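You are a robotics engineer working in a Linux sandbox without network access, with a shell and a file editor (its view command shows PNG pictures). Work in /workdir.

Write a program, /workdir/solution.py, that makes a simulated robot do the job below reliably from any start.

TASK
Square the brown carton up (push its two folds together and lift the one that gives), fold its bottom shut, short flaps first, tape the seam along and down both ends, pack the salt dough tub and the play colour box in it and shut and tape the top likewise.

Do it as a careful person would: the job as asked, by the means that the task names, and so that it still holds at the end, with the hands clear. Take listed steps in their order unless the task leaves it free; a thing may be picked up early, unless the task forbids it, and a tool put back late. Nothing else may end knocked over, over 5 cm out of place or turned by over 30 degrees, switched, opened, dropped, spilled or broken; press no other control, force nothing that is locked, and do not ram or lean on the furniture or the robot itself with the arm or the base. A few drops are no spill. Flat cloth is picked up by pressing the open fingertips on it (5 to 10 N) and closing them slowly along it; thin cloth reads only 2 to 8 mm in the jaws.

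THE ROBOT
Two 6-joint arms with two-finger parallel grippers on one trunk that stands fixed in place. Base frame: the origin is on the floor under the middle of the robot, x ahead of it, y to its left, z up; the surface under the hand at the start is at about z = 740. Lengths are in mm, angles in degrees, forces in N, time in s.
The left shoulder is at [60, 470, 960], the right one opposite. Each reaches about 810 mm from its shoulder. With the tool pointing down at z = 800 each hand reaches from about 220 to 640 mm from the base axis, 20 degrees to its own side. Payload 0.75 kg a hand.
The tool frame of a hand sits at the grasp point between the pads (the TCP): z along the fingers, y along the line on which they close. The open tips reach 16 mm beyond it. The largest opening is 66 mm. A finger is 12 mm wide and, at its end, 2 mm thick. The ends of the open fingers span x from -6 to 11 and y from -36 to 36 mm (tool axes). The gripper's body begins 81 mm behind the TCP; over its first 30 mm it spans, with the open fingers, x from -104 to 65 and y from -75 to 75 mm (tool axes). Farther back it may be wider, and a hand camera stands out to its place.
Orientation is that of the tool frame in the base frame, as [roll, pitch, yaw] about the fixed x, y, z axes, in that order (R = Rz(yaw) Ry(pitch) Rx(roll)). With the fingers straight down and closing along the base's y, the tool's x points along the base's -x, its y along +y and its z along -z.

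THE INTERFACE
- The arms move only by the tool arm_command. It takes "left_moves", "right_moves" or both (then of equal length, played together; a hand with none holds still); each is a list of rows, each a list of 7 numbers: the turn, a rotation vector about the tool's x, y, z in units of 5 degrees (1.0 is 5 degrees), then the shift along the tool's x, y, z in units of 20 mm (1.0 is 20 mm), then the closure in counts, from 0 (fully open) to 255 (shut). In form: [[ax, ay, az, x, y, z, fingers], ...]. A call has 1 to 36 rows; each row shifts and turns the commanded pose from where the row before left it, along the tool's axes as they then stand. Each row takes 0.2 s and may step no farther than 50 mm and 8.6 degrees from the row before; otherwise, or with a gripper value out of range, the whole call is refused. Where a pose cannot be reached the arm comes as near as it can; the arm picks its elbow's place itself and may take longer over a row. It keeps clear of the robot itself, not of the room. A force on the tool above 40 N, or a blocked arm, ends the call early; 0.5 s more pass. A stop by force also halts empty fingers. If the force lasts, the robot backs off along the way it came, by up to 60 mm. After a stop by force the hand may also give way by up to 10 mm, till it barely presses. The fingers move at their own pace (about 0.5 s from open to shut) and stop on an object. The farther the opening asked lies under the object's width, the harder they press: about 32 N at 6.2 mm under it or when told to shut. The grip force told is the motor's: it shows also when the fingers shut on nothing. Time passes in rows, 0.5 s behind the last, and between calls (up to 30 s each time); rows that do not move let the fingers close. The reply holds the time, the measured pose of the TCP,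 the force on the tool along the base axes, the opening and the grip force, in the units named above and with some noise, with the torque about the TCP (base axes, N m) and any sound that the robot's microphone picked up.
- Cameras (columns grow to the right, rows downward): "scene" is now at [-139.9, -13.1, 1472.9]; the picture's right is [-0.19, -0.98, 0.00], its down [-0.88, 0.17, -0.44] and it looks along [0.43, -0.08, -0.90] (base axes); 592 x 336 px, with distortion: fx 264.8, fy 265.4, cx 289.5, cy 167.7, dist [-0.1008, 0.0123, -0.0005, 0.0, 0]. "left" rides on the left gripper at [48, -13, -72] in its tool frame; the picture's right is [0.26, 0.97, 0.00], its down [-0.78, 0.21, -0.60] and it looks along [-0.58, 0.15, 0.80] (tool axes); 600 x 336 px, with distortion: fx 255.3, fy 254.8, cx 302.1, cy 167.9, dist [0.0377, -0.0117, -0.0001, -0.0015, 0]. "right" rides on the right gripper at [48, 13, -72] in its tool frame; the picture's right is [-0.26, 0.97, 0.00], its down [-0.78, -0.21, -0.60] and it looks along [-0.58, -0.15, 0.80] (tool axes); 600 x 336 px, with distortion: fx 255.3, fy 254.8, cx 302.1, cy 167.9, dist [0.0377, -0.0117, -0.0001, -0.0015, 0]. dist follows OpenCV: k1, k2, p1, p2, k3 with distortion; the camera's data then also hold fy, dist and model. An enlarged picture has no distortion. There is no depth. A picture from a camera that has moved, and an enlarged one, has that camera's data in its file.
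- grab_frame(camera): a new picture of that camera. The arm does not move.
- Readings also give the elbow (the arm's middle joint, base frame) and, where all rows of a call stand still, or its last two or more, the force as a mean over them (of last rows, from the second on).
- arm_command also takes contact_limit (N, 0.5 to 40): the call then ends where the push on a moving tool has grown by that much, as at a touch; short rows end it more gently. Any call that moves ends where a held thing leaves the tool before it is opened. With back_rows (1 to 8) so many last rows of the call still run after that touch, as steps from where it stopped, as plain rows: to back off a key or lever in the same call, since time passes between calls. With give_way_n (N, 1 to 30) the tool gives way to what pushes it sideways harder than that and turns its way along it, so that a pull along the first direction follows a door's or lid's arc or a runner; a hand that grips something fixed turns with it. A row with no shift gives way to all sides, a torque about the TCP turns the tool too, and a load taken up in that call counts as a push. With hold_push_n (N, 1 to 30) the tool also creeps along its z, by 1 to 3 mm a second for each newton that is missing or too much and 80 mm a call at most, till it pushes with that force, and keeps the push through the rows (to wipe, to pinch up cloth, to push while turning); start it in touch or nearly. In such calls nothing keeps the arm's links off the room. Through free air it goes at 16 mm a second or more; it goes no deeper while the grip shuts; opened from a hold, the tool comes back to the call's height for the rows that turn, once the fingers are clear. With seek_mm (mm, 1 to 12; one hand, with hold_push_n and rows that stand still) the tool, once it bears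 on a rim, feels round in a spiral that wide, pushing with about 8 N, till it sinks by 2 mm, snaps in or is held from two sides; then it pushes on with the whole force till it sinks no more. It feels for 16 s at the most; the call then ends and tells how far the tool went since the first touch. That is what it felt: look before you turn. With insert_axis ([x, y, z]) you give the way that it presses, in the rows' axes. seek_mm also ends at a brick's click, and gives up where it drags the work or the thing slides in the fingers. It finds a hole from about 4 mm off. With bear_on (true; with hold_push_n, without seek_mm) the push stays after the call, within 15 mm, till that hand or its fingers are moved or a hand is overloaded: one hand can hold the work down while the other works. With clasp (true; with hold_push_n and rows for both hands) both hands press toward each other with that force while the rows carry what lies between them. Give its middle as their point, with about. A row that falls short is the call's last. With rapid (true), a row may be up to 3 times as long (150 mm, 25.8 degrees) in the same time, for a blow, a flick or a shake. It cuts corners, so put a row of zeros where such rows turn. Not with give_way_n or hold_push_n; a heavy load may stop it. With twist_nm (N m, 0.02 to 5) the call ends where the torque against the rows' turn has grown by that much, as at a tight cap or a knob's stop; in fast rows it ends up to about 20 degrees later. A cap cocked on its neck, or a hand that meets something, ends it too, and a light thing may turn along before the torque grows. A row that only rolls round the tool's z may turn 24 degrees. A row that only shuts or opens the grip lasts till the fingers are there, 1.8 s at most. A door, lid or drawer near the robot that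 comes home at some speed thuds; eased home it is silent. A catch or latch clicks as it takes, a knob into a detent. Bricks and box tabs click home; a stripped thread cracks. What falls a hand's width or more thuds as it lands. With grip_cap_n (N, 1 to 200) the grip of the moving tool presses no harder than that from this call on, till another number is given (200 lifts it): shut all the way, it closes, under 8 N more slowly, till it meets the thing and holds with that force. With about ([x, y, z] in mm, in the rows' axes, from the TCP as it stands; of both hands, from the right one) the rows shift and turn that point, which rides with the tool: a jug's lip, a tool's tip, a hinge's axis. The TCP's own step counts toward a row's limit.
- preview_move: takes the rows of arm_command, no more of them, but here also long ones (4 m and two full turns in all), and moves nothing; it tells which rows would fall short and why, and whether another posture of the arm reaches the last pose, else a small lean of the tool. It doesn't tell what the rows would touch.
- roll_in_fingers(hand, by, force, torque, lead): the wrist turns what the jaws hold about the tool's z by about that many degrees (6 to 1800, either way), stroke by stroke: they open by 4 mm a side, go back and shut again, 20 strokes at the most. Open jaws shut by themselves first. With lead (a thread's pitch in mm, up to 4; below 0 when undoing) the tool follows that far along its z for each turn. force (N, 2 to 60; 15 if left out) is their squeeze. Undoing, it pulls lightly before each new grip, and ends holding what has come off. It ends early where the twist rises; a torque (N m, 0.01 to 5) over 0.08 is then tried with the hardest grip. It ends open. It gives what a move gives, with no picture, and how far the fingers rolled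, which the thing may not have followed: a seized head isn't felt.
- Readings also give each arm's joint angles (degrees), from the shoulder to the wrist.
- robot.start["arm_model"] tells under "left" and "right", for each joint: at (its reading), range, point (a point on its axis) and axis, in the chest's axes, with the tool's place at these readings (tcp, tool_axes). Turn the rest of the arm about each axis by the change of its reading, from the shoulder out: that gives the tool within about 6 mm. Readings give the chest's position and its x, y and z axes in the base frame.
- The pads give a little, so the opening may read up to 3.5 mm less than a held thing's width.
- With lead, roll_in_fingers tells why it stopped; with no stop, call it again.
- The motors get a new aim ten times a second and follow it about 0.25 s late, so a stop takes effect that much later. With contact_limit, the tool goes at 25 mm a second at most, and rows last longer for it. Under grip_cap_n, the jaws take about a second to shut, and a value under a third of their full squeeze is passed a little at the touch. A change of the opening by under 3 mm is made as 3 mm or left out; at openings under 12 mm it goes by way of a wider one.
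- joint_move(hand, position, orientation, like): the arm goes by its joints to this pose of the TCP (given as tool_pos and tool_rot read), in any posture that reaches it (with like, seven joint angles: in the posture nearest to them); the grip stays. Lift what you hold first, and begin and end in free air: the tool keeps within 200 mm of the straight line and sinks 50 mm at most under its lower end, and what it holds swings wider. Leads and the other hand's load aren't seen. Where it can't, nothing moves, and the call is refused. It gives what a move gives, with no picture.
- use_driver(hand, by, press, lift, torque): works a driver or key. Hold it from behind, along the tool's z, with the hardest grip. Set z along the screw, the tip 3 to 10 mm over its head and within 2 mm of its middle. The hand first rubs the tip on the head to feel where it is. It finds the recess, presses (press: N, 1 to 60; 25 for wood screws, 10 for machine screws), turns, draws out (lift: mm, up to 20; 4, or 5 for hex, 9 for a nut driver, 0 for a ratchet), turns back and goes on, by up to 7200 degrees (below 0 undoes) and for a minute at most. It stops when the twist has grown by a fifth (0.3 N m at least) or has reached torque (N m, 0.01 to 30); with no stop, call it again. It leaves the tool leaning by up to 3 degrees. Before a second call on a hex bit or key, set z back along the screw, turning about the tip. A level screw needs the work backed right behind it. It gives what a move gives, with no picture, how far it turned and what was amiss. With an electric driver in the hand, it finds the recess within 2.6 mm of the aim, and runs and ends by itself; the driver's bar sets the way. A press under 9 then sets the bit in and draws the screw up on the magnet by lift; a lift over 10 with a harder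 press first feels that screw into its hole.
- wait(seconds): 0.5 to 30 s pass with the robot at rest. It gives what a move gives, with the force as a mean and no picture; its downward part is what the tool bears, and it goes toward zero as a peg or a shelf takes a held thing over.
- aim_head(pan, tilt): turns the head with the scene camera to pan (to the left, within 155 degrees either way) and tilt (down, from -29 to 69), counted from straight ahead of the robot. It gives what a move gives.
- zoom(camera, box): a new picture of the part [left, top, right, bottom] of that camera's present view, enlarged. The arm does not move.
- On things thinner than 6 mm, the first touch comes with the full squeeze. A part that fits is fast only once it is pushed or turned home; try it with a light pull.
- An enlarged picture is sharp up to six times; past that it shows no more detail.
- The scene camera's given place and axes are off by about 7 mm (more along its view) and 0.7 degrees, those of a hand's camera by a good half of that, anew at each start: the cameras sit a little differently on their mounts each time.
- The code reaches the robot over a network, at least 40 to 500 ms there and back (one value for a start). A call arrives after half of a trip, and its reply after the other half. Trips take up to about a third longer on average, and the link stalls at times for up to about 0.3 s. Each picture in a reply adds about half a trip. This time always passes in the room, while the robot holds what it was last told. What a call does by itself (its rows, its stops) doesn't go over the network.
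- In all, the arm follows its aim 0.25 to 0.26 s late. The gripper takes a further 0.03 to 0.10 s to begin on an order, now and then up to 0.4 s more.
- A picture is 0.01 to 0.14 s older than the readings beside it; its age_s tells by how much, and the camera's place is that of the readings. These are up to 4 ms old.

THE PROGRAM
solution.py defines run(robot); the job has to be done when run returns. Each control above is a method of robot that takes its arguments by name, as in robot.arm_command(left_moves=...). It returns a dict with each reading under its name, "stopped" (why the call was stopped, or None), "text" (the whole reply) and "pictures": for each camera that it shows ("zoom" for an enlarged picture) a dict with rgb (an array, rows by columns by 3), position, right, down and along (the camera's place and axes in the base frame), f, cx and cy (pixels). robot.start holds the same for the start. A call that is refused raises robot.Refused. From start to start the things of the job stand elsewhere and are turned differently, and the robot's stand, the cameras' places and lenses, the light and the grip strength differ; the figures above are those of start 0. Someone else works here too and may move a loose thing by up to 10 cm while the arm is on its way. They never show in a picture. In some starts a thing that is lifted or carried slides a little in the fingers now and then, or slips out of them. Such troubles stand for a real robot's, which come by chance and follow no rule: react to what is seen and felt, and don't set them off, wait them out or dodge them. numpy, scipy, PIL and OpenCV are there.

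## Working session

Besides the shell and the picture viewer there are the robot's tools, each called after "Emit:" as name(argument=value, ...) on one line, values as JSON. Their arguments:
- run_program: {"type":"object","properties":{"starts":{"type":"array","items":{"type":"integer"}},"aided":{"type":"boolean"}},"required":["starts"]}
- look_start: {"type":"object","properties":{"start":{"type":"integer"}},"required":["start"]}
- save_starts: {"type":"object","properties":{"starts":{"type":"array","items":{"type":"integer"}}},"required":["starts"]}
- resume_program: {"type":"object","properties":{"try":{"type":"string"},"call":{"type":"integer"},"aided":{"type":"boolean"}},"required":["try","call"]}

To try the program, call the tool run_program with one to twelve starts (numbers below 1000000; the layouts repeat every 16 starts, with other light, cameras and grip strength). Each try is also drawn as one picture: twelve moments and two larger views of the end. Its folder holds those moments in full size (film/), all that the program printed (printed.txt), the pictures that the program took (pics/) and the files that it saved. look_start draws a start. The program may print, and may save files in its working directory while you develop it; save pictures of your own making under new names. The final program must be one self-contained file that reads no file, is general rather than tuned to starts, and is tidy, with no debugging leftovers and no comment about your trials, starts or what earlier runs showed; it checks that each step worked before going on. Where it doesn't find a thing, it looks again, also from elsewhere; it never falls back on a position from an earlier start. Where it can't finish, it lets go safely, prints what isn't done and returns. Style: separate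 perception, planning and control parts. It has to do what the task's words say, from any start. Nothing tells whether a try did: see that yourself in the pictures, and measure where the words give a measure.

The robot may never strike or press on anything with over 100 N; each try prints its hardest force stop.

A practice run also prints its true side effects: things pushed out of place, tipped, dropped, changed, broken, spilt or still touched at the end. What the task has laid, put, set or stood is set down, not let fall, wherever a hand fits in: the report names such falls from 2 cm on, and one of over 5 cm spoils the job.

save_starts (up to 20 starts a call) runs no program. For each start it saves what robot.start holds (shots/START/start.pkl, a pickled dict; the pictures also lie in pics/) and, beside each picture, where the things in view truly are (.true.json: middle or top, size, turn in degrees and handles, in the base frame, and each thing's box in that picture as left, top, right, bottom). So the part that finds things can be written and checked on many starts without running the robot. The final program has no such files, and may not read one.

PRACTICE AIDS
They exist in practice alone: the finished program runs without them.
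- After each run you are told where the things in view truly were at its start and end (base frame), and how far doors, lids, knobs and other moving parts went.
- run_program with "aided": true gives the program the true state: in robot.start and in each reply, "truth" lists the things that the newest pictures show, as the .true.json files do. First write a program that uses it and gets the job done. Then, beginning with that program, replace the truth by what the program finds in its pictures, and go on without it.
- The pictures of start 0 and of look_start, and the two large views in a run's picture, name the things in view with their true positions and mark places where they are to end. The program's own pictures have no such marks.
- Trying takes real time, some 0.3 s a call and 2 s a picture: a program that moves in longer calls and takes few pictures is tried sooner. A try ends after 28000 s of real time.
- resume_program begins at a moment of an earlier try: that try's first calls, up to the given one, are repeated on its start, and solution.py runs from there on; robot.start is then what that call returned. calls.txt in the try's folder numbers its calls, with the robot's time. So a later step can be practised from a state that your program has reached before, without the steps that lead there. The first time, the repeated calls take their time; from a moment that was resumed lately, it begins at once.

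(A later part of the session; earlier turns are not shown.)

View /workdir/runs/139_start28/film.png

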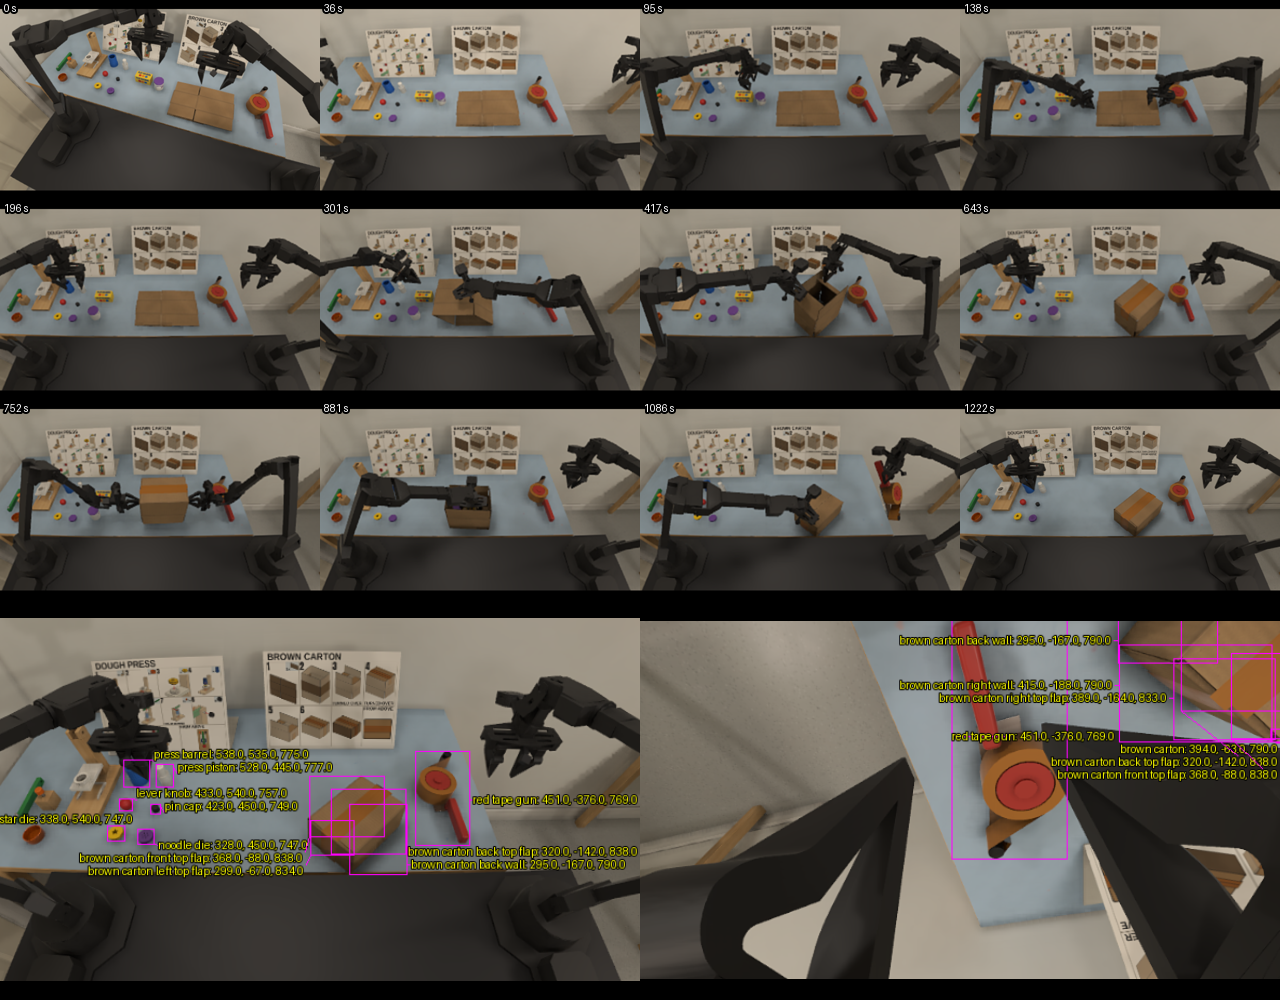

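Emit:
run_program(starts=[19,21,38,73,26,29], aided=true)

```text
start 19: the program ran to its end; ended at 1127 s after 618 calls; force stops 0; side effects: none; picture: runs/140_start19/film.png
truly, at the start (base frame, mm): brown carton middle [466.0, -113.0, 742.0], turned -77.0 degrees; salt dough tub middle [433.0, 96.0, 771.0], turned 100.0 degrees; brown carton inside top [425.0, -122.0, 813.0], turned -77.0 degrees; play colour box middle [479.0, 200.0, 765.0], turned 19.0 degrees; brown carton back bottom flap middle [416.0, -268.0, 751.0], turned to 0.0 degrees (shut 90.0, open 0.0); brown carton front bottom flap middle [384.0, -132.0, 742.0], turned to 0.0 degrees (shut 90.0, open 0.0); brown carton left bottom flap middle [381.0, -102.0, 748.0], turned to 0.0 degrees (shut 90.0, open 0.0); brown carton back wall middle [498.0, -249.0, 751.0], turned to 178.0 degrees (shut 90.0, open 0.0); brown carton left wall middle [459.0, -83.0, 748.0], turned to 2.0 degrees (shut 90.0, open 0.0); brown carton back top flap middle [579.0, -230.0, 751.0], turned to 0.0 degrees (shut 90.0, open 0.0); brown carton left top flap middle [537.0, -65.0, 748.0], turned to 0.0 degrees (shut 90.0, open 0.0); red tape gun middle [458.0, -443.0, 769.0], turned -3.0 degrees; brown carton front top flap middle [547.0, -94.0, 742.0], turned to 0.0 degrees (shut 90.0, open 0.0); noodle die middle [328.0, 350.0, 747.0], turned 90.0 degrees; pin cap middle [423.0, 350.0, 749.0], turned 90.0 degrees; press piston middle [528.0, 345.0, 777.0], turned 90.0 degrees
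truly, at the end (base frame, mm): brown carton middle [396.0, -62.0, 790.0], turned -48.0 degrees; play colour box middle [356.0, -105.0, 768.0], turned -141.0 degrees; noodle die middle [328.0, 350.0, 747.0], turned 90.0 degrees; star die middle [338.0, 440.0, 747.0], turned 90.0 degrees; pin cap middle [423.0, 350.0, 749.0], turned 90.0 degrees; lever knob middle [433.0, 440.0, 757.0], turned 90.0 degrees; red tape gun middle [458.0, -444.0, 769.0], turned -8.0 degrees; brown carton right top flap middle [387.0, -161.0, 834.0], turned to 90.2 degrees (shut 90.0, open 0.0); press piston middle [528.0, 345.0, 777.0], turned 90.0 degrees; brown carton back top flap middle [319.0, -137.0, 838.0], turned to 90.1 degrees (shut 90.0, open 0.0); brown carton right wall middle [412.0, -187.0, 790.0], turned to 87.8 degrees (shut 90.0, open 0.0); press barrel middle [538.0, 435.0, 775.0], turned 90.0 degrees; brown carton back wall middle [292.0, -161.0, 790.0], turned to 92.2 degrees (shut 90.0, open 0.0); brown carton front top flap middle [369.0, -85.0, 838.0], turned to 90.3 degrees (shut 90.0, open 0.0); press stand middle [485.0, 565.0, 837.0], turned -90.0 degrees; brown carton left top flap middle [301.0, -61.0, 834.0], turned to 90.0 degrees (shut 90.0, open 0.0)
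truly, parts that move: brown carton back bottom flap turns from 90 (shut) to 0 (open) degrees: 0 at the start, -11.2 to 90.4 on the way, 90 at the end; brown carton front bottom flap turns from 90 (shut) to 0 (open) degrees: 0 at the start, -0.9 to 90.4 on the way, 90 at the end; brown carton left bottom flap turns from 90 (shut) to 0 (open) degrees: 0 at the start, -1 to 94.5 on the way, 89.7 at the end; brown carton back wall turns from 90 (shut) to 0 (open) degrees: 178 at the start, 45 to 178 on the way, 92.2 at the end; brown carton left wall turns from 90 (shut) to 0 (open) degrees: 2 at the start, 2 to 135 on the way, 87.8 at the end; brown carton back top flap turns from 90 (shut) to 0 (open) degrees: 0 at the start, -2.4 to 90.4 on the way, 90.1 at the end; brown carton left top flap turns from 90 (shut) to 0 (open) degrees: 0 at the start, -0.8 to 94 on the way, 90 at the end; brown carton front top flap turns from 90 (shut) to 0 (open) degrees: 0 at the start, -2.3 to 90.4 on the way, 90.3 at the end

start 21: the program ran to its end; ended at 1514 s after 919 calls; force stops 0; side effects: none; picture: runs/140_start21/film.png
truly, at the start (base frame, mm): brown carton middle [506.0, -174.0, 742.0], turned -85.0 degrees; salt dough tub middle [336.0, -3.0, 771.0], turned 124.0 degrees; brown carton inside top [464.0, -178.0, 813.0], turned -85.0 degrees; play colour box middle [523.0, 153.0, 765.0], turned -84.0 degrees; brown carton back bottom flap middle [435.0, -322.0, 751.0], turned to 0.0 degrees (shut 90.0, open 0.0); brown carton front bottom flap middle [422.0, -182.0, 742.0], turned to 0.0 degrees (shut 90.0, open 0.0); brown carton left bottom flap middle [423.0, -152.0, 748.0], turned to 0.0 degrees (shut 90.0, open 0.0); brown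 carton back wall middle [519.0, -314.0, 751.0], turned to 178.0 degrees (shut 90.0, open 0.0); brown carton left wall middle [503.0, -144.0, 748.0], turned to 2.0 degrees (shut 90.0, open 0.0); noodle die middle [328.0, 300.0, 747.0], turned 90.0 degrees; brown carton back top flap middle [602.0, -306.0, 751.0], turned to 0.0 degrees (shut 90.0, open 0.0); pin cap middle [423.0, 300.0, 749.0], turned 90.0 degrees; brown carton front top flap middle [589.0, -166.0, 742.0], turned to 0.0 degrees (shut 90.0, open 0.0); brown carton left top flap middle [582.0, -137.0, 748.0], turned to 0.0 degrees (shut 90.0, open 0.0); red tape gun middle [487.0, -513.0, 769.0], turned -3.0 degrees; press piston middle [528.0, 295.0, 777.0], turned 90.0 degrees
truly, at the end (base frame, mm): brown carton middle [402.0, -75.0, 790.0], turned -48.0 degrees; play colour box middle [361.0, -122.0, 770.0], turned 42.0 degrees; noodle die middle [328.0, 300.0, 747.0], turned 90.0 degrees; star die middle [338.0, 390.0, 747.0], turned 90.0 degrees; lever knob middle [433.0, 390.0, 757.0], turned 90.0 degrees; pin cap middle [423.0, 300.0, 749.0], turned 90.0 degrees; brown carton right top flap middle [394.0, -175.0, 834.0], turned to 90.0 degrees (shut 90.0, open 0.0); brown carton back top flap middle [325.0, -151.0, 838.0], turned to 90.2 degrees (shut 90.0, open 0.0); brown carton right wall middle [418.0, -201.0, 790.0], turned to 87.7 degrees (shut 90.0, open 0.0); press piston middle [528.0, 295.0, 777.0], turned 90.0 degrees; brown carton back wall middle [299.0, -175.0, 790.0], turned to 92.3 degrees (shut 90.0, open 0.0); press barrel middle [538.0, 385.0, 775.0], turned 90.0 degrees; red tape gun middle [488.0, -509.0, 769.0], turned 3.0 degrees; press stand middle [486.0, 515.0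, 837.0], turned -90.0 degrees; brown carton front top flap middle [375.0, -99.0, 838.0], turned to 90.3 degrees (shut 90.0, open 0.0); brown carton left top flap middle [307.0, -75.0, 834.0], turned to 90.0 degrees (shut 90.0, open 0.0)
truly, parts that move: brown carton back bottom flap turns from 90 (shut) to 0 (open) degrees: 0 at the start, -11.4 to 90.4 on the way, 90 at the end; brown carton front bottom flap turns from 90 (shut) to 0 (open) degrees: 0 at the start, -0.4 to 90.4 on the way, 90 at the end; brown carton left bottom flap turns from 90 (shut) to 0 (open) degrees: 0 at the start, -0.4 to 98 on the way, 89.7 at the end; brown carton back wall turns from 90 (shut) to 0 (open) degrees: 178 at the start, 45 to 178 on the way, 92.3 at the end; brown carton left wall turns from 90 (shut) to 0 (open) degrees: 2 at the start, 2 to 135 on the way, 87.7 at the end; brown carton back top flap turns from 90 (shut) to 0 (open) degrees: 0 at the start, -2.4 to 90.4 on the way, 90.2 at the end; brown carton front top flap turns from 90 (shut) to 0 (open) degrees: 0 at the start, -1.9 to 90.3 on the way, 90.3 at the end; brown carton left top flap turns from 90 (shut) to 0 (open) degrees: 0 at the start, -0.6 to 93.7 on the way, 90 at the end

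start 38: the program ran to its end; ended at 906 s after 585 calls; force stops 0; side effects: none; picture: runs/140_start38/film.png
truly, at the start (base frame, mm): brown carton middle [364.0, 16.0, 742.0], turned -81.0 degrees; salt dough tub middle [613.0, 196.0, 771.0], turned 31.0 degrees; brown carton inside top [323.0, 10.0, 813.0], turned -81.0 degrees; play colour box middle [430.0, 217.0, 765.0], turned 10.0 degrees; brown carton left wall middle [360.0, 46.0, 748.0], turned to 2.0 degrees (shut 90.0, open 0.0); brown carton back wall middle [386.0, -122.0, 751.0], turned to 178.0 degrees (shut 90.0, open 0.0); brown carton front bottom flap middle [281.0, 3.0, 742.0], turned to 0.0 degrees (shut 90.0, open 0.0); brown carton left bottom flap middle [281.0, 34.0, 748.0], turned to 0.0 degrees (shut 90.0, open 0.0); brown carton back bottom flap middle [303.0, -135.0, 751.0], turned to 0.0 degrees (shut 90.0, open 0.0); brown carton front top flap middle [447.0, 29.0, 742.0], turned to 0.0 degrees (shut 90.0, open 0.0); brown carton left top flap middle [439.0, 58.0, 748.0], turned to 0.0 degrees (shut 90.0, open 0.0); brown carton back top flap middle [468.0, -110.0, 751.0], turned to 0.0 degrees (shut 90.0, open 0.0); noodle die middle [378.0, 350.0, 747.0], turned 90.0 degrees; pin cap middle [473.0, 350.0, 749.0], turned 90.0 degrees; star die middle [388.0, 440.0, 747.0], turned 90.0 degrees; lever knob middle [483.0, 440.0, 757.0], turned 90.0 degrees
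truly, at the end (base frame, mm): brown carton middle [413.0, -66.0, 790.0], turned -47.0 degrees; salt dough tub middle [340.0, -63.0, 779.0], turned 110.0 degrees; play colour box middle [380.0, -116.0, 770.0], turned -137.0 degrees; noodle die middle [378.0, 350.0, 747.0], turned 90.0 degrees; star die middle [388.0, 440.0, 747.0], turned 90.0 degrees; pin cap middle [473.0, 350.0, 749.0], turned 90.0 degrees; brown carton right top flap middle [408.0, -167.0, 834.0], turned to 90.0 degrees (shut 90.0, open 0.0); brown carton back top flap middle [339.0, -145.0, 838.0], turned to 90.1 degrees (shut 90.0, open 0.0); lever knob middle [483.0, 440.0, 757.0], turned 90.0 degrees; brown carton back wall middle [313.0, -169.0, 790.0], turned to 92.4 degrees (shut 90.0, open 0.0); brown carton right wall middle [433.0, -192.0, 790.0], turned to 87.6 degrees (shut 90.0, open 0.0); red tape gun middle [536.0, -453.0, 769.0], turned -7.0 degrees; press piston middle [578.0, 345.0, 777.0], turned 90.0 degrees; brown carton front top flap middle [388.0, -91.0, 838.0], turned to 90.3 degrees (shut 90.0, open 0.0); press barrel middle [588.0, 435.0, 775.0], turned 90.0 degrees; brown carton left top flap middle [319.0, -69.0, 834.0], turned to 90.0 degrees (shut 90.0, open 0.0)
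truly, parts that move: brown carton left wall turns from 90 (shut) to 0 (open) degrees: 2 at the start, 2 to 135 on the way, 87.6 at the end; brown carton back wall turns from 90 (shut) to 0 (open) degrees: 178 at the start, 45 to 178 on the way, 92.4 at the end; brown carton front bottom flap turns from 90 (shut) to 0 (open) degrees: 0 at the start, -1.7 to 90.4 on the way, 90 at the end; brown carton left bottom flap turns from 90 (shut) to 0 (open) degrees: 0 at the start, -1.3 to 98.4 on the way, 89.7 at the end; brown carton back bottom flap turns from 90 (shut) to 0 (open) degrees: 0 at the start, -10.5 to 90.4 on the way, 90 at the end; brown carton front top flap turns from 90 (shut) to 0 (open) degrees: 0 at the start, -1.9 to 90.3 on the way, 90.3 at the end; brown carton left top flap turns from 90 (shut) to 0 (open) degrees: 0 at the start, -0.3 to 90.9 on the way, 90 at the end; brown carton back top flap turns from 90 (shut) to 0 (open) degrees: 0 at the start, -2.4 to 90.4 on the way, 90.1 at the end

start 73: the program ran to its end; ended at 986 s after 630 calls; force stops 0; side effects: none; picture: runs/140_start73/film.png
truly, at the start (base frame, mm): brown carton middle [283.0, -87.0, 742.0], turned -88.0 degrees; salt dough tub middle [347.0, 111.0, 771.0], turned 157.0 degrees; brown carton inside top [241.0, -89.0, 813.0], turned -88.0 degrees; play colour box middle [456.0, 36.0, 765.0], turned -143.0 degrees; brown carton back wall middle [289.0, -227.0, 751.0], turned to 178.0 degrees (shut 90.0, open 0.0); brown carton back top flap middle [372.0, -224.0, 751.0], turned to 0.0 degrees (shut 90.0, open 0.0); brown carton left wall middle [282.0, -57.0, 748.0], turned to 2.0 degrees (shut 90.0, open 0.0); brown carton back bottom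 flap middle [205.0, -230.0, 751.0], turned to 0.0 degrees (shut 90.0, open 0.0); brown carton front top flap middle [367.0, -84.0, 742.0], turned to 0.0 degrees (shut 90.0, open 0.0); brown carton left top flap middle [362.0, -54.0, 748.0], turned to 0.0 degrees (shut 90.0, open 0.0); brown carton left bottom flap middle [202.0, -60.0, 748.0], turned to 0.0 degrees (shut 90.0, open 0.0); noodle die middle [278.0, 250.0, 747.0], turned 90.0 degrees; pin cap middle [373.0, 250.0, 749.0], turned 90.0 degrees; press piston middle [478.0, 245.0, 777.0], turned 90.0 degrees; carton leaflet middle [645.0, -233.0, 873.0], turned -90.0 degrees; star die middle [288.0, 340.0, 747.0], turned 90.0 degrees
truly, at the end (base frame, mm): brown carton middle [401.0, -64.0, 790.0], turned -48.0 degrees; play colour box middle [364.0, -113.0, 770.0], turned -140.0 degrees; lever knob middle [383.0, 340.0, 757.0], turned 90.0 degrees; star die middle [288.0, 340.0, 747.0], turned 90.0 degrees; pin cap middle [373.0, 250.0, 749.0], turned 90.0 degrees; press barrel middle [488.0, 335.0, 775.0], turned 90.0 degrees; noodle die middle [278.0, 250.0, 747.0], turned 90.0 degrees; press stand middle [435.0, 465.0, 837.0], turned -90.0 degrees; press piston middle [478.0, 245.0, 777.0], turned 90.0 degrees; brown carton right top flap middle [394.0, -164.0, 834.0], turned to 90.2 degrees (shut 90.0, open 0.0); brown carton back top flap middle [325.0, -140.0, 838.0], turned to 90.2 degrees (shut 90.0, open 0.0); brown carton right wall middle [419.0, -189.0, 790.0], turned to 87.6 degrees (shut 90.0, open 0.0); brown carton back wall middle [299.0, -164.0, 790.0], turned to 92.4 degrees (shut 90.0, open 0.0); pivot pin middle [393.0, 595.0, 780.0], turned 90.0 degrees; red tape gun middle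 [444.0, -590.0, 769.0], turned 9.0 degrees; pin block middle [393.0, 595.0, 762.0], turned -90.0 degrees
truly, parts that move: brown carton back wall turns from 90 (shut) to 0 (open) degrees: 178 at the start, 45 to 178 on the way, 92.4 at the end; brown carton back top flap turns from 90 (shut) to 0 (open) degrees: 0 at the start, -2.1 to 90.4 on the way, 90.2 at the end; brown carton left wall turns from 90 (shut) to 0 (open) degrees: 2 at the start, 2 to 135 on the way, 87.6 at the end; brown carton back bottom flap turns from 90 (shut) to 0 (open) degrees: 0 at the start, -10.8 to 90.4 on the way, 90 at the end; brown carton front top flap turns from 90 (shut) to 0 (open) degrees: 0 at the start, -2.2 to 90.4 on the way, 90.3 at the end; brown carton left top flap turns from 90 (shut) to 0 (open) degrees: 0 at the start, -1.1 to 95.5 on the way, 90 at the end; brown carton left bottom flap turns from 90 (shut) to 0 (open) degrees: 0 at the start, -1.1 to 101.7 on the way, 89.7 at the end; brown carton front bottom flap turns from 90 (shut) to 0 (open) degrees: 0 at the start, -1.6 to 90.4 on the way, 90 at the end

start 26: the program ran to its end; ended at 1343 s after 785 calls; force stops 0; side effects: none; picture: runs/140_start26/film.png
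truly, at the start (base frame, mm): brown carton middle [365.0, -69.0, 742.0], turned -111.0 degrees; salt dough tub middle [327.0, 167.0, 771.0], turned 158.0 degrees; brown carton inside top [326.0, -54.0, 813.0], turned -111.0 degrees; play colour box middle [461.0, 174.0, 765.0], turned 99.0 degrees; brown carton back wall middle [315.0, -199.0, 751.0], turned to 178.0 degrees (shut 90.0, open 0.0); brown carton back bottom flap middle [237.0, -169.0, 751.0], turned to 0.0 degrees (shut 90.0, open 0.0); brown carton left wall middle [376.0, -41.0, 748.0], turned to 2.0 degrees (shut 90.0, open 0.0); brown carton back top flap middle [393.0, -230.0, 751.0], turned to 0.0 degrees (shut 90.0, open 0.0); brown carton front bottom flap middle [287.0, -39.0, 742.0], turned to 0.0 degrees (shut 90.0, open 0.0); brown carton left bottom flap middle [301.0, -12.0, 748.0], turned to 0.0 degrees (shut 90.0, open 0.0); brown carton front top flap middle [443.0, -99.0, 742.0], turned to 0.0 degrees (shut 90.0, open 0.0); brown carton left top flap middle [451.0, -69.0, 748.0], turned to 0.0 degrees (shut 90.0, open 0.0); press piston middle [478.0, 395.0, 777.0], turned 90.0 degrees; pin cap middle [373.0, 400.0, 749.0], turned 90.0 degrees; noodle die middle [278.0, 400.0, 747.0], turned 90.0 degrees; red tape gun middle [417.0, -396.0, 769.0], turned 27.0 degrees
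truly, at the end (base frame, mm): brown carton middle [395.0, -65.0, 790.0], turned -44.0 degrees; play colour box middle [359.0, -114.0, 770.0], turned -135.0 degrees; red tape gun middle [421.0, -392.0, 769.0], turned 26.0 degrees; noodle die middle [278.0, 400.0, 747.0], turned 90.0 degrees; pin cap middle [373.0, 400.0, 749.0], turned 90.0 degrees; press piston middle [478.0, 395.0, 777.0], turned 90.0 degrees; lever knob middle [383.0, 490.0, 757.0], turned 90.0 degrees; star die middle [288.0, 490.0, 747.0], turned 90.0 degrees; brown carton right top flap middle [394.0, -165.0, 834.0], turned to 90.0 degrees (shut 90.0, open 0.0); brown carton back top flap middle [324.0, -146.0, 838.0], turned to 90.1 degrees (shut 90.0, open 0.0); brown carton right wall middle [421.0, -189.0, 790.0], turned to 88.1 degrees (shut 90.0, open 0.0); press barrel middle [488.0, 485.0, 775.0], turned 90.0 degrees; brown carton back wall middle [299.0, -172.0, 790.0], turned to 91.9 degrees (shut 90.0, open 0.0); brown carton front top flap middle [370.0, -91.0, 838.0], turned to 90.3 degrees (shut 90.0, open 0.0); brown carton left top flap middle [300.0, -72.0, 834.0], turned to 90.0 degrees (shut 90.0, open 0.0); press stand middle [436.0, 615.0, 837.0], turned -90.0 degrees
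truly, parts that move: brown carton back wall turns from 90 (shut) to 0 (open) degrees: 178 at the start, 45 to 178 on the way, 91.9 at the end; brown carton back bottom flap turns from 90 (shut) to 0 (open) degrees: 0 at the start, -10.1 to 90.3 on the way, 90 at the end; brown carton left wall turns from 90 (shut) to 0 (open) degrees: 2 at the start, 2 to 135 on the way, 88.1 at the end; brown carton back top flap turns from 90 (shut) to 0 (open) degrees: 0 at the start, -3.1 to 90.3 on the way, 90.1 at the end; brown carton front bottom flap turns from 90 (shut) to 0 (open) degrees: 0 at the start, -2.1 to 90.4 on the way, 90 at the end; brown carton left bottom flap turns from 90 (shut) to 0 (open) degrees: 0 at the start, -0.3 to 95 on the way, 89.7 at the end; brown carton front top flap turns from 90 (shut) to 0 (open) degrees: 0 at the start, -2.3 to 90.3 on the way, 90.3 at the end; brown carton left top flap turns from 90 (shut) to 0 (open) degrees: 0 at the start, -1.1 to 97.6 on the way, 90 at the end

start 29: the program ran to its end; ended at 151 s after 108 calls; force stops 0; side effects: none; picture: runs/140_start29/film.png
truly, at the start (base frame, mm): salt dough tub middle [321.0, 33.0, 771.0], turned 117.0 degrees; brown carton inside top [434.0, -142.0, 813.0], turned -115.0 degrees; play colour box middle [523.0, 30.0, 765.0], turned 80.0 degrees; brown carton back wall middle [413.0, -287.0, 751.0], turned to 178.0 degrees (shut 90.0, open 0.0); brown carton back top flap middle [489.0, -322.0, 751.0], turned to 0.0 degrees (shut 90.0, open 0.0); red tape gun middle [448.0, -500.0, 769.0], turned 3.0 degrees; brown carton back bottom flap middle [337.0, -252.0, 751.0], turned to 0.0 degrees (shut 90.0, open 0.0); brown carton left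 bottom flap middle [412.0, -99.0, 748.0], turned to 0.0 degrees (shut 90.0, open 0.0); brown carton front bottom flap middle [396.0, -125.0, 742.0], turned to 0.0 degrees (shut 90.0, open 0.0); brown carton front top flap middle [548.0, -195.0, 742.0], turned to 0.0 degrees (shut 90.0, open 0.0); brown carton left wall middle [485.0, -133.0, 748.0], turned to 2.0 degrees (shut 90.0, open 0.0); brown carton left top flap middle [557.0, -166.0, 748.0], turned to 0.0 degrees (shut 90.0, open 0.0); noodle die middle [328.0, 300.0, 747.0], turned 90.0 degrees; pin cap middle [423.0, 300.0, 749.0], turned 90.0 degrees; carton leaflet middle [757.0, -316.0, 873.0], turned -95.0 degrees; press piston middle [528.0, 295.0, 777.0], turned 90.0 degrees
truly, at the end (base frame, mm): brown carton middle [472.0, -160.0, 742.0], turned -115.0 degrees; salt dough tub middle [350.0, 232.0, 771.0], turned 117.0 degrees; brown carton inside top [434.0, -142.0, 813.0], turned -115.0 degrees; play colour box middle [571.0, 55.0, 765.0], turned 76.0 degrees; noodle die middle [328.0, 300.0, 747.0], turned 90.0 degrees; star die middle [338.0, 390.0, 747.0], turned 90.0 degrees; lever knob middle [433.0, 390.0, 757.0], turned 90.0 degrees; pin cap middle [423.0, 300.0, 749.0], turned 90.0 degrees; brown carton right wall middle [400.0, -314.0, 744.0], turned to 2.0 degrees (shut 90.0, open 0.0); brown carton back wall middle [413.0, -287.0, 751.0], turned to 178.0 degrees (shut 90.0, open 0.0); red tape gun middle [448.0, -500.0, 769.0], turned 3.0 degrees; brown carton back bottom flap middle [337.0, -252.0, 751.0], turned to 0.0 degrees (shut 90.0, open 0.0); brown carton right top flap middle [473.0, -348.0, 744.0], turned to -0.0 degrees (shut 90.0, open 0.0); press piston middle [528.0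, 295.0, 777.0], turned 90.0 degrees; press barrel middle [538.0, 385.0, 775.0], turned 90.0 degrees; brown carton back top flap middle [489.0, -322.0, 751.0], turned to 0.0 degrees (shut 90.0, open 0.0)
truly, parts that move: brown carton back wall turns from 90 (shut) to 0 (open) degrees: 178 at the start, 178 to 178 on the way, 178 at the end; brown carton back top flap turns from 90 (shut) to 0 (open) degrees: 0 at the start, 0 to 0 on the way, 0 at the end; brown carton back bottom flap turns from 90 (shut) to 0 (open) degrees: 0 at the start, 0 to 0 on the way, 0 at the end; brown carton left bottom flap turns from 90 (shut) to 0 (open) degrees: 0 at the start, 0 to 0 on the way, 0 at the end; brown carton front bottom flap turns from 90 (shut) to 0 (open) degrees: 0 at the start, 0 to 0 on the way, 0 at the end; brown carton front top flap turns from 90 (shut) to 0 (open) degrees: 0 at the start, 0 to 0 on the way, 0 at the end; brown carton left wall turns from 90 (shut) to 0 (open) degrees: 2 at the start, 2 to 2 on the way, 2 at the end; brown carton left top flap turns from 90 (shut) to 0 (open) degrees: 0 at the start, 0 to 0 on the way, 0 at the end
```

```bash
cd /workdir; for d in runs/140_*; do echo "## $d"; tail -1 $d/printed.txt | cut -c1-200; for k in 1 2 3 4 5 6 7 8 9 10 11 12 13 14; do [ -f $d/ck_$k.txt ] && echo -n "$k:$(cut -d' ' -f1 $d/ck_$k.txt) "; done; echo; done; grep -v "^   ! " runs/140_start29/log.txt | tail -40 | cut -c1-220
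```

```text
## runs/140_start19
1:43 2:58 3:107 4:124 5:165 6:181 7:253 8:334 9:390 10:427 11:452 12:464 13:535 14:618 
## runs/140_start21
1:43 2:58 3:98 4:115 5:310 6:325 7:396 8:472 9:524 10:558 11:582 12:593 13:666 14:919 
## runs/140_start26
1:43 2:58 3:92 4:109 5:152 6:168 7:240 8:421 9:476 10:512 11:534 12:547 13:624 14:785 
## runs/140_start29
1:43 2:58 
## runs/140_start38
1:43 2:58 3:61 4:79 5:122 6:139 7:211 8:296 9:348 10:389 11:413 12:427 13:502 14:585 
## runs/140_start73
1:43 2:58 3:109 4:127 5:169 6:185 7:253 8:327 9:382 10:442 11:468 12:480 13:553 14:630 
== ck 1 call 43 t=75
   45 see carton S [ 467.3 -160.   -24.2]  err [-4.7  0.   0.8]
   47 see gun S [ 444.2 -498.5    2.2]  err [-3.8  1.5 -0.8]
   49 see tub S [318.7  33.3   0. ]  err [-2.3  0.3  0. ]
   51 see box S [520.6  29.5  81.8]  err [-2.4 -0.5  1.8]
stations [400. -80.] [ 350. -115.] [345.  30.] edge 228.0
== ck 2 call 58 t=86
   59 see tub S [319.1  33.3   0. ]  err [-1.9  0.3  0. ]
   61 see tub H [318.   32.4   0. ]  err [-3.  -0.6  0. ]
   74 see tub S [348.8 232.6   0. ]  err [-1.2  0.6  0. ]
   75 see box S [519.   29.3  80. ]  err [-4.  -0.7  0. ]
   77 see box H [568.   57.3  79.9]  err [-3.   2.3  3.9]
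   77 BACK OFF ('pick:1538', ('the play colour box stands out of reach',))
   T back [ 472 -160  -25] bw=178 t0
   82 see box S [567.6  54.6  76.4]  err [-3.4 -0.4  0.4]
   82 BACK OFF ('pick:1538', ('the play colour box stands out of reach',))
   T back [ 472 -160  -25] bw=178 t0
   87 see box S [567.1  54.7  76.3]  err [-3.9 -0.3  0.3]
   87 BACK OFF ('pick:1538', ('the play colour box stands out of reach',))
   T back [ 472 -160  -25] bw=178 t0
   92 see box S [567.9  54.6  76.7]  err [-3.1 -0.4  0.7]
   92 BACK OFF ('pick:1538', ('the play colour box stands out of reach',))
   T back [ 472 -160  -25] bw=178 t0
   97 see box S [567.6  54.6  76.7]  err [-3.4 -0.4  0.7]
   97 BACK OFF ('pick:1538', ('the play colour box stands out of reach',))
   T back [ 472 -160  -25] bw=178 t0
   102 see box S [567.6  54.9  76.1]  err [-3.4 -0.1  0.1]
   102 BACK OFF ('pick:1538', ('the play colour box stands out of reach',))
   T back [ 472 -160  -25] bw=178 t0
   107 see box S [567.5  55.3  75.7]  err [-3.5  0.3 -0.3]
CRASH Failed('the play colour box cannot be moved out of the way') [('make_room', 1603), ('park', 1599), ('persist', 1442)]
   T crash [ 472 -160  -25] bw=178 t0
```

```bash
cd /workdir; cat src/a_base.py | sed -n 75,180p; cat dev/lay.py | head -20; python3 dev/lay.py | cut -c1-200
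```

```text
    def __add__(self, shift):
        return Pose(self.p + np.asarray(shift, float), self.R)

    def __sub__(self, shift):
        return self + -np.asarray(shift, float)

    def inverse(self):
        return Pose(-self.R.T @ self.p, self.R.T)

    def turned(self, rotation, centre):
        R = turn(rotation)
        return Pose(centre + R @ (self.p - centre), R @ self.R)

    def toward(self, other, share):
        return Pose(self.p + (other.p - self.p) * share,
                    self.R @ turn(rotvec(self.R.T @ other.R) * share))


DOWN = frame(-Z, Y)
TIP, OUTER, INNER = vec(0, 0, 16), vec(0, -33, 16), vec(8, 33, 16)


def at(point, R, local=TIP):
    """The tool pose that puts a point of the tool at a point of the room."""
    return Pose(np.asarray(point, float) - R @ np.asarray(local, float), R)


# ======================================================================== arm model

SHOULDER = {'left': vec(60, 470, 960), 'right': vec(60, -470, 960)}
UPPER_ARM, FOREARM, HAND, ELBOW_BEND = 305.9, 300.0, 199.7, 11.23
MIRROR = {'left': vec(-1, 1, 1, -1, 1, -1), 'right': np.ones(6)}
JOINT_LOW = vec(-175, -104, 2, -175, -105, -175)
JOINT_HIGH = vec(175, 70, 178, 175, 126, 175)
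STIFFNESS = vec(85, 300, 250, 200, 200, 15) * np.pi / 180
PLAY_FIXED, PLAY_PER_LEVER = vec(0.32, 0.19, 0.55, 0.2, 0.15, 0.36), vec(0, 1.55, 0, 0, 0, 0)
SAG_PER_LEVER = vec(0, 3.05, 2.0, 4.8, 2.0, 0)
MASS_SHARES = np.array([[0, 0.35, 0, 0, 0, 0], [0, 0.25, 0.5, 0, 0, 0], [0, 0.4, 0.5, 1, 1, 0]])


def about_z(a):
    c, s = cosd(a), sind(a)
    return np.array([[c, -s, 0], [s, c, 0], [0, 0, 1]])


def about_y(a):
    c, s = cosd(a), sind(a)
    return np.array([[c, 0, s], [0, 1, 0], [-s, 0, c]])


def forward(hand, q):
    """Tool pose, joint axes and a point on each axis at the joint angles q."""
    waist = about_z(q[0])
    upper = waist @ about_y(q[1])
    fore = upper @ about_y(q[2])
    rolled = fore @ about_z(q[3])
    pitched = rolled @ about_y(q[4])
    tool = pitched @ about_z(q[5])
    base = SHOULDER[hand]
    elbow = base + upper @ vec(sind(ELBOW_BEND), 0, cosd(ELBOW_BEND)) * UPPER_ARM
    wrist = elbow + fore[:, 2] * FOREARM
    axes = np.array([Z, waist[:, 1], waist[:, 1], fore[:, 2], rolled[:, 1], tool[:, 2]])
    return Pose(wrist + tool[:, 2] * HAND, tool), axes, np.array([base, base, elbow, wrist, wrist, wrist])


def inverse(hand, pose, near=None):
    """Joint angles for a tool pose, in the wrist posture nearest to near; None if out of reach."""
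    w = pose.p - pose.R[:, 2] * HAND - SHOULDER[hand]
    cos_elbow = (w @ w - UPPER_ARM ** 2 - FOREARM ** 2) / (2 * UPPER_ARM * FOREARM)
    if abs(cos_elbow) > 1:
        return None
    elbow = np.degrees(np.arccos(cos_elbow))
    waist = np.degrees(np.arctan2(w[1], w[0]))
    shoulder = np.degrees(np.arctan2(np.hypot(w[0], w[1]), w[2])
                          - np.arctan2(FOREARM * sind(elbow), UPPER_ARM + FOREARM * cosd(elbow))) - ELBOW_BEND
    M = (about_z(waist) @ about_y(shoulder + elbow + ELBOW_BEND)).T @ pose.R
    roll, pitch, spin = np.degrees([np.arctan2(M[1, 2], M[0, 2]), np.arccos(np.clip(M[2, 2], -1, 1)),
                                    np.arctan2(M[2, 1], -M[2, 0])])
    q = vec(waist, shoulder, elbow + ELBOW_BEND, roll, pitch, spin)
    if near is None:
        return q
    flipped = vec(*q[:3], wrap(roll + 180), -pitch, wrap(spin + 180))
    return min((q, flipped), key=lambda c: np.abs(wrap(c - near)).sum())


def within_reach(hand, pose):
    """The pose itself or, if the arm is too short for it, the nearest one that it reaches."""
    wrist = pose.p - pose.R[:, 2] * HAND - SHOULDER[hand]
    return pose - unit(wrist) * max(0, np.linalg.norm(wrist) - UPPER_ARM - FOREARM + 2.5)


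def joint_margin(hand, pose, near=None):
    """Degrees left to the nearest joint limit or to the stretched elbow; below zero if out of reach."""
    q = inverse(hand, pose, near)
    if q is None:
        return -99.0
    return min((q - JOINT_LOW).min(), (JOINT_HIGH - q).min(), q[2] - ELBOW_BEND - 8)


def yielding(hand, q, push, twist=np.zeros(3)):
    """How far each joint trails its command: by load, when the tool exerts push (N) and twist (N m), and by friction."""
    pose, axes, points = forward(hand, q)
    moment = lambda place, force: np.einsum('ij,ij->i', axes, np.cross((place - points) / 1000, force))
    masses = points[2], points[3], points[3] + pose.R[:, 2] * 100
    lever = sum(share * moment(place, -Z) for share, place in zip(MASS_SHARES, masses))
    return (moment(pose.p, push) + axes @ twist) / STIFFNESS - SAG_PER_LEVER * lever, PLAY_FIXED + PLAY_PER_LEVER * np.abs(lever)
import json,glob,numpy as np
for s in range(16):
    T={}
    for f in glob.glob(f'shots/{s}/pics/*.true.json'):
        t=json.load(open(f))
        for e in (t if isinstance(t,list) else t.get('things')): T[e['name']]=e
    f=lambda n:(f"({T[n]['centre'][0]:4.0f},{T[n]['centre'][1]:5.0f},{T[n].get('yaw',0):5.0f})" if n in T else '       -          ')
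    oth=[f"{n.split()[-1]}({e['centre'][0]:.0f},{e['centre'][1]:.0f})" for n,e in T.items() if 'carton' not in n and n not in('salt dough tub','play colour box','red tape gun') and 'centre' in e]
    print(f'{s:2d} C',f('brown carton'),'tub',f('salt dough tub'),'box',f('play colour box'),'gun',f('red tape gun'),'leaf',f('carton leaflet'),' '.join(oth))
 0 C ( 472,  -96,  -92) tub ( 300,   72,  142) box ( 466,  128, -179) gun ( 436, -430,    5) leaf        -           die(328,350) cap(423,350) piston(528,345)
 1 C ( 351, -128, -100) tub ( 336,   49,  167) box ( 486,  142,  160) gun        -           leaf ( 599, -149,  -92) cap(373,300) die(278,300) piston(478,295)
 2 C        -           tub ( 374,  152, -129) box ( 578,  174,   20) gun        -           leaf        -           dish(378,740) pin(493,745) block(493,745) lever(506,825) stand(536,615) die(388,490
 3 C        -           tub ( 433,   96,  100) box ( 479,  200,   19) gun        -           leaf        -           pin(443,695) block(443,695) dish(328,690) lever(456,775) stand(485,565) die(338,440
 4 C ( 405,   51,  -97) tub ( 414,  315,  116) box ( 372,  217,   -7) gun        -           leaf ( 625,  -40, -101) cap(373,450) die(278,450) piston(478,445)
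 5 C ( 506, -174,  -85) tub ( 336,   -3,  124) box ( 523,  153,  -84) gun ( 487, -513,   -3) leaf        -           die(328,300) cap(423,300) piston(528,295)
 6 C ( 364,   16,  -81) tub ( 613,  196,   31) box ( 430,  217,   10) gun        -           leaf        -           die(378,350) cap(473,350) die(388,440) piston(578,345)
 7 C        -           tub ( 358,  201,  104) box ( 471,  241,  -55) gun ( 527, -363,   17) leaf ( 729,   11,  -78) die(378,450)
 8 C ( 482,  -61,  -67) tub ( 392,  213,  165) box ( 493,  262,   35) gun ( 517, -432,   -4) leaf        -           die(378,350) cap(473,350) die(388,440)
 9 C        -           tub ( 347,  111,  157) box ( 456,   36, -143) gun        -           leaf ( 645, -233,  -90) cap(373,250) die(278,250) piston(478,245) knob(383,340) die(288,340)
10 C ( 365,  -69, -111) tub ( 327,  167,  158) box ( 461,  174,   99) gun        -           leaf        -           piston(478,395) cap(373,400) die(278,400) barrel(488,485)
11 C ( 403, -195,  -90) tub ( 414,   79,   88) box ( 519,  -40, -175) gun ( 442, -571,   10) leaf        -           die(328,250) cap(423,250) piston(528,245)
12 C ( 403,    5,  -90) tub ( 442,  196,   13) box ( 466,  296,  -91) gun ( 442, -371,   10) leaf        -           cap(423,450) piston(528,445) die(328,450)
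13 C        -           tub ( 321,   33,  117) box ( 523,   30,   80) gun        -           leaf        -           pin(443,645) block(443,645) dish(328,640) lever(456,725) stand(486,515)
14 C        -           tub ( 338,   45, -177) box ( 340,  219,  -21) gun ( 469, -436,   -1) leaf        -           die(328,350) cap(423,350) piston(528,345) die(338,440)
15 C        -           tub ( 492,   74,  126) box ( 373,  150, -126) gun ( 473, -427,   20) leaf        -           die(378,350) cap(473,350) piston(578,345) die(388,440)
```

```bash
cd /workdir; cat dev/ckmap.py; cat dev/off3.py; cat dev/hooks.py | head -120; cat dev/x_full.py
```

```text
exec(open('/workdir/dev/off3.py').read())
import base64,zlib
def loadck(f):
    n,s=open(f).read().split(); p,i,c,T=pickle.loads(zlib.decompress(base64.b64decode(s))); return _unpack(p,{}),T
if __name__=='__main__':
  out=[]
  for d in sys.argv[1:]:
    j,T=loadck(d+'/ck_2.txt'); M=j.map
    m=np.dstack([(1-M.taken)*200]*3).astype(np.uint8); m[((M.back_line-100)/4).astype(int).clip(0,174),np.arange(350)]=(0,0,255)
    for n,t in T.items():
        if 'centre' in t and 'carton' not in n: u=M.cells(np.array(t['centre'])); m[u[0]-1:u[0]+1,u[1]-1:u[1]+1]=(0,255,0)
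    out.append(cv2.resize(m[::-1,::-1],None,fx=2,fy=2,interpolation=0))
  while len(out)%2: out.append(out[0]*0)
  cv2.imwrite('/workdir/view/m.png',np.vstack([np.hstack(out[i:i+2]) for i in range(0,len(out),2)]))
import sys,glob,pickle
exec(open('/workdir/dev/offline.py').read().split('def load')[0]) if False else None
src=''.join(open('/workdir/src/'+f).read() for f in ('a_base.py','d_things.py','c_calibration.py','e_sight.py','g_plan.py','b_control.py','h_job.py'))
exec(src)
d=open('/workdir/dev/dbg2.py').read(); exec(d[d.index('def _unpack'):d.index('def checkpoint')]); exec(d[d.index('def draw'):d.index('def keep')])
np.set_printoptions(precision=2,suppress=True,linewidth=200)
def loadp(f): return _unpack(pickle.load(open(f,'rb')),{})

_fit=Eyes.fit
def _fit2(self,shape,starts,steps,*a,**k):
    z=self.zoom; got=[]
    self.zoom=lambda *aa:(got.append(z(*aa)),got[-1])[1]
    try: r=_fit(self,shape,starts,steps,*a,**k)
    finally: del self.zoom
    name=_sys._getframe(1).f_code.co_name
    _pk.dump(_pack((got[0],self.tints,self.backdrop,dict(TRUTH),r),set()),open(f"{D['calls']:04d}_{name}.pkl",'wb'))
    keep(name,draw(got[0],[] if r is None else shape(*r))); log(f"   {D['calls']} fit {name}",r,truebox()); carton()
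    return r
Eyes.fit=_fit2
def truebox():
    if 'brown carton' not in TRUTH: return ''
    t=TRUTH['brown carton']
    if t['tilt']<45: return 'true',vec(*t['centre'][:2],wrap(t['yaw']+90,180))
    B=true_box(); return 'true',vec(*B.p,heading(B))
def true_box():
    T=lambda n:np.array(TRUTH['brown carton '+n]['centre'] if n else TRUTH['brown carton']['centre'])
    yaw=TRUTH['brown carton']['yaw']; a=vec(cosd(yaw),sind(yaw),0); a*=np.sign(a[1])
    b=np.cross(Z,a); f=T('')
    ins=np.array([t['centre'] for n,t in TRUTH.items() if n.endswith(' wall')]).mean(0); side=np.sign((ins-f)@b)
    return Pose(f+side*b*71.75,np.column_stack([a,b,Z]))
TRACE=set(); FRAME=[None]
_play=Rig.play
def _play2(self,moments,**k):
    r=_play(self,moments,**k); w=_where()
    if w and w.split(':')[0] in TRACE:
        F=FRAME[0] or Pose(); s=f"{D['calls']} :{w.split(':')[1]}"
        for a in moments[0]: s+=f" {a.hand[0].upper()}{F.inverse()(a.point()).round().astype(int)} e{(F.R.T@(a.point()-a.aim(TIP))).round().astype(int)} F{(F.R.T@a.force).round().astype(int)}"
        if 'truth' in self.reply: s+=' '+brief()
        log(' '.join(s.split()).replace('[ ','['))
    return r
Rig.play=_play2
def brief():
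    b=truebox(); return (str(b[1].round().astype(int)) if b else '')+' '+' '.join(''.join(w[0] for w in n.split()[2:])+'=%.0f'%t['now'] for n,t in sorted(TRUTH.items()) if 'now' in t and 'carton' in n and abs(t['now'])>2.5 and 'back wall' not in n and 'right wall' not in n)+(' tilt%d'%TRUTH['brown carton']['tilt'] if TRUTH['brown carton']['tilt'] not in(0,90) else '')
def true_gun(arm):
    g=TRUTH['red tape gun']; c=np.array(g['centre']); h=np.array(g['handles'][0])
    best=None
    for s in (1,-1):
        y=arm.pose.R[:,1]*s; x=unit(c-h); x=unit(x-y*(x@y)); R0=np.column_stack([x,y,np.cross(x,y)])
        def res(w):
            R=turn(w)@R0
            return np.r_[R@vec(-93,-18,0)-(h-c),np.degrees(np.arccos(np.clip(R[2,2],-1,1)))-g['tilt'],(R[:,1]-y)*3]
        r=least_squares(res,np.zeros(3)+.01)
        if best is None or r.cost<best[0]: best=(r.cost,turn(r.x)@R0)
    return Pose(c,best[1])
def holdstr(H):
    z=H.R[:,2]; return f"tip{H(TIP).round()} beta {np.degrees(np.arctan2(z[0],-z[2])):.0f} play {np.degrees(np.arcsin(H.R[0,1])):.0f} twist {np.degrees(np.arcsin(H.R[2,1])):.0f}"
def gunlog(tag=''):
    arm=D['job'].right; G=true_gun(arm); log('   G',tag,holdstr(G.inverse()*arm.pose),'op',arm.opening,'q',arm.q.round()); return G
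def dump(name,v):
    _pk.dump(_pack((v,D['job'].eyes.tints,D['job'].right.pose,dict(TRUTH),None),set()),open(f"{D['calls']:04d}_{name}.pkl",'wb'))
def _hg(r,view,table,tool,hold):
    keep('held',draw(view,placed(tool*(r or hold).inverse(),GUN_RED+GUN_ROLL+GUN_TAPE))); log('   held',r and holdstr(r))
    if 'red tape gun' in TRUTH: gunlog('true')
wrap_fn('held_gun',_hg)
ROLLPICS=[None]
_roll=Job.roll
def _roll2(self,a,z,l,fa=0,fd=0,**k):
    r=_roll(self,a,z,l,fa,fd,**k); R=self.right; F=self.felt(R); heard='heard' in self.rig.reply['text'] and self.rig.reply['text'].split('heard')[1][2:6]
    if ROLLPICS[0] is not None:
        s=f"{D['calls']} aim{vec(a,z,l,fa,fd).round()} est{F.inverse()((R.pose*self.hold.inverse())(ROLLER)).round()} F{(F.R.T@R.force).round()[::2]} M{-F.R[:,1]@self.rig.readings['right_wrist_torque']:.2f}/{F.R[:,1]@R.load.wrench(R.pose.R,R.push)[1]:.2f} dq{(R.measured_joints()-R.q_aim)[3:].round().astype(int)} {heard or ''}"
        lvl=ROLLPICS[0](a,z,l)
        if lvl:
            if lvl>1: v=self.eyes.zoom([block(F(min(max(a,-70),70),0,50)-60,F(min(max(a,-70),70),0,50)+60)],0); keep('r',v.rgb[:,:,::-1])
            if not any(t['name']=='red tape gun' for t in self.rig.reply.get('truth',[])): v=self.eyes.view('scene')
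            if 'red tape gun' in TRUTH:
                G=true_gun(R); B=true_box(); s+=f" | true{B.inverse()(G(ROLLER)).round()} lean {np.degrees(np.arcsin(-G.R[:,0]@B.R[:,0])):.0f} side {np.degrees(np.arcsin(-G.R[:,0]@B.R[:,1])):.0f} box{(F.inverse()*B).p.round()} {heading(B):.0f} b{holdstr(G.inverse()*R.pose).split('beta')[1][1:4]}"
        log(' '.join(s.split()).replace('[ ','[').replace('.]',']').replace('. ',' '))
    return r
Job.roll=_roll2
def brief():
    b=truebox(); return (str(b[1].round().astype(int)) if b else '')+' '+' '.join(''.join(w[0] for w in n.split()[2:])+'=%.0f'%t['now'] for n,t in sorted(TRUTH.items()) if 'now' in t and 'carton' in n and abs(t['now'])>2.5 and abs(t['now']-90)>3)+' t%d'%TRUTH['brown carton']['tilt']
def carton(tag=''):
    if tag and 'brown carton' in TRUTH: log('   T',tag,brief())
def wrap_m(cls,name,after=None,before=None):
    f=getattr(cls,name)
    def g(self,*a,**k):
        before and before(self,*a,**k)
        r=f(self,*a,**k); after and after(self,r,*a,**k); return r
    setattr(cls,name,g)
def _zoomed(name,after):
    f=getattr(Eyes,name)
    def g(self,*a,**k):
        z=self.zoom; got=[]
        self.zoom=lambda *aa:(got.append(z(*aa)),got[-1])[1]
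        try: r=f(self,*a,**k)
        finally: del self.zoom
        keep(name,got[0].rgb[:,:,::-1]); _pk.dump(_pack((got[0],self.tints,a,dict(TRUTH),r),set()),open(f"{D['calls']:04d}_{name}.pkl",'wb')); after(r,*a,**k); return r
    setattr(Eyes,name,g)
_zoomed('taped',lambda r,*a,**k:(log('  ',D['calls'],'taped',r),carton('taped')))
def _in(r,thing,c):
    t=TRUTH.get(thing.name); log('  ',D['calls'],'inside',r,t and (true_box().inverse()(t['centre']),t['tilt']))
_zoomed('inside',_in)
wrap_m(Job,'back_off',before=lambda self,*a:(log('  ',D['calls'],'BACK OFF',repr(D.get('why'))[:110]),keep('backoff',self.eyes.view('scene').rgb[:,:,::-1]),carton('back')))
def _stop_init(self,*a): Exception.__init__(self,*a); D['why']=(_where(),a)
Stopped.__init__=_stop_init
wrap_m(Job,'fold_short_flaps',after=lambda self,r,*a:(self.rig.call('wait',seconds=.5),carton('short')))
wrap_m(Job,'fold_long_flaps',after=lambda self,r:log('   held z',self.felt(self.left).inverse()(self.left.point())))
wrap_m(Job,'survey',after=lambda self,r:log('stations',*[s.p[:2] for s in (self.stations.squaring,self.stations.taping,self.stations.packing)],'edge',self.map.edge))
_wr=within_reach
def within_reach(h,p):
    r=_wr(h,p); d=np.linalg.norm(r.p-p.p)
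    if d>3 and D.get('wr')!=_where(): D['wr']=_where(); log('   REACH',h,_where(),round(d))
    return r
def _sq(self,r,place,angle,height):
    log('  ',D['calls'],'lift_fold',round(angle),height,'->','up' if r else 'NO')
wrap_m(Job,'lift_fold',after=_sq)
def _lt(self,r):
    log('  ',D['calls'],'lay_tape',r,D.pop('snaps',[]))
wrap_m(Job,'lay_tape',after=_lt)
_r3=Job.roll
def _roll3(self,*a,**k):
    r=_r3(self,*a,**k)
    if 'snap' in self.rig.reply['text']: D.setdefault('snaps',[]).append(tuple(int(v) for v in a[:2]))
    return r
Job.roll=_roll3
def gunstr():
    t=TRUTH.get('red tape gun'); return t and f"true {vec(*t['centre'])} y{t['yaw']:.0f} t{t['tilt']:.0f} h{t['handles'][0][2]:.0f}"
def _fg(r,view,table):
    g=r[0]; keep('fallen',draw(view,placed(g,GUN_RED+GUN_ROLL+GUN_TAPE) if g else []))
    if view.focal[0]>700 or not r[1]: log('  ',D['calls'],'fallen',g and (g.p.round(),round(heading(g)),g.R[2].round(1)),r[1],gunstr())
wrap_fn('fallen_gun',_fg)
for _n in ('topple_gun','fetch_gun'): wrap_m(Job,_n,after=lambda self,r,g,_n=_n:log('  ',D['calls'],_n,gunstr()))
Job.gun_fell=False
```

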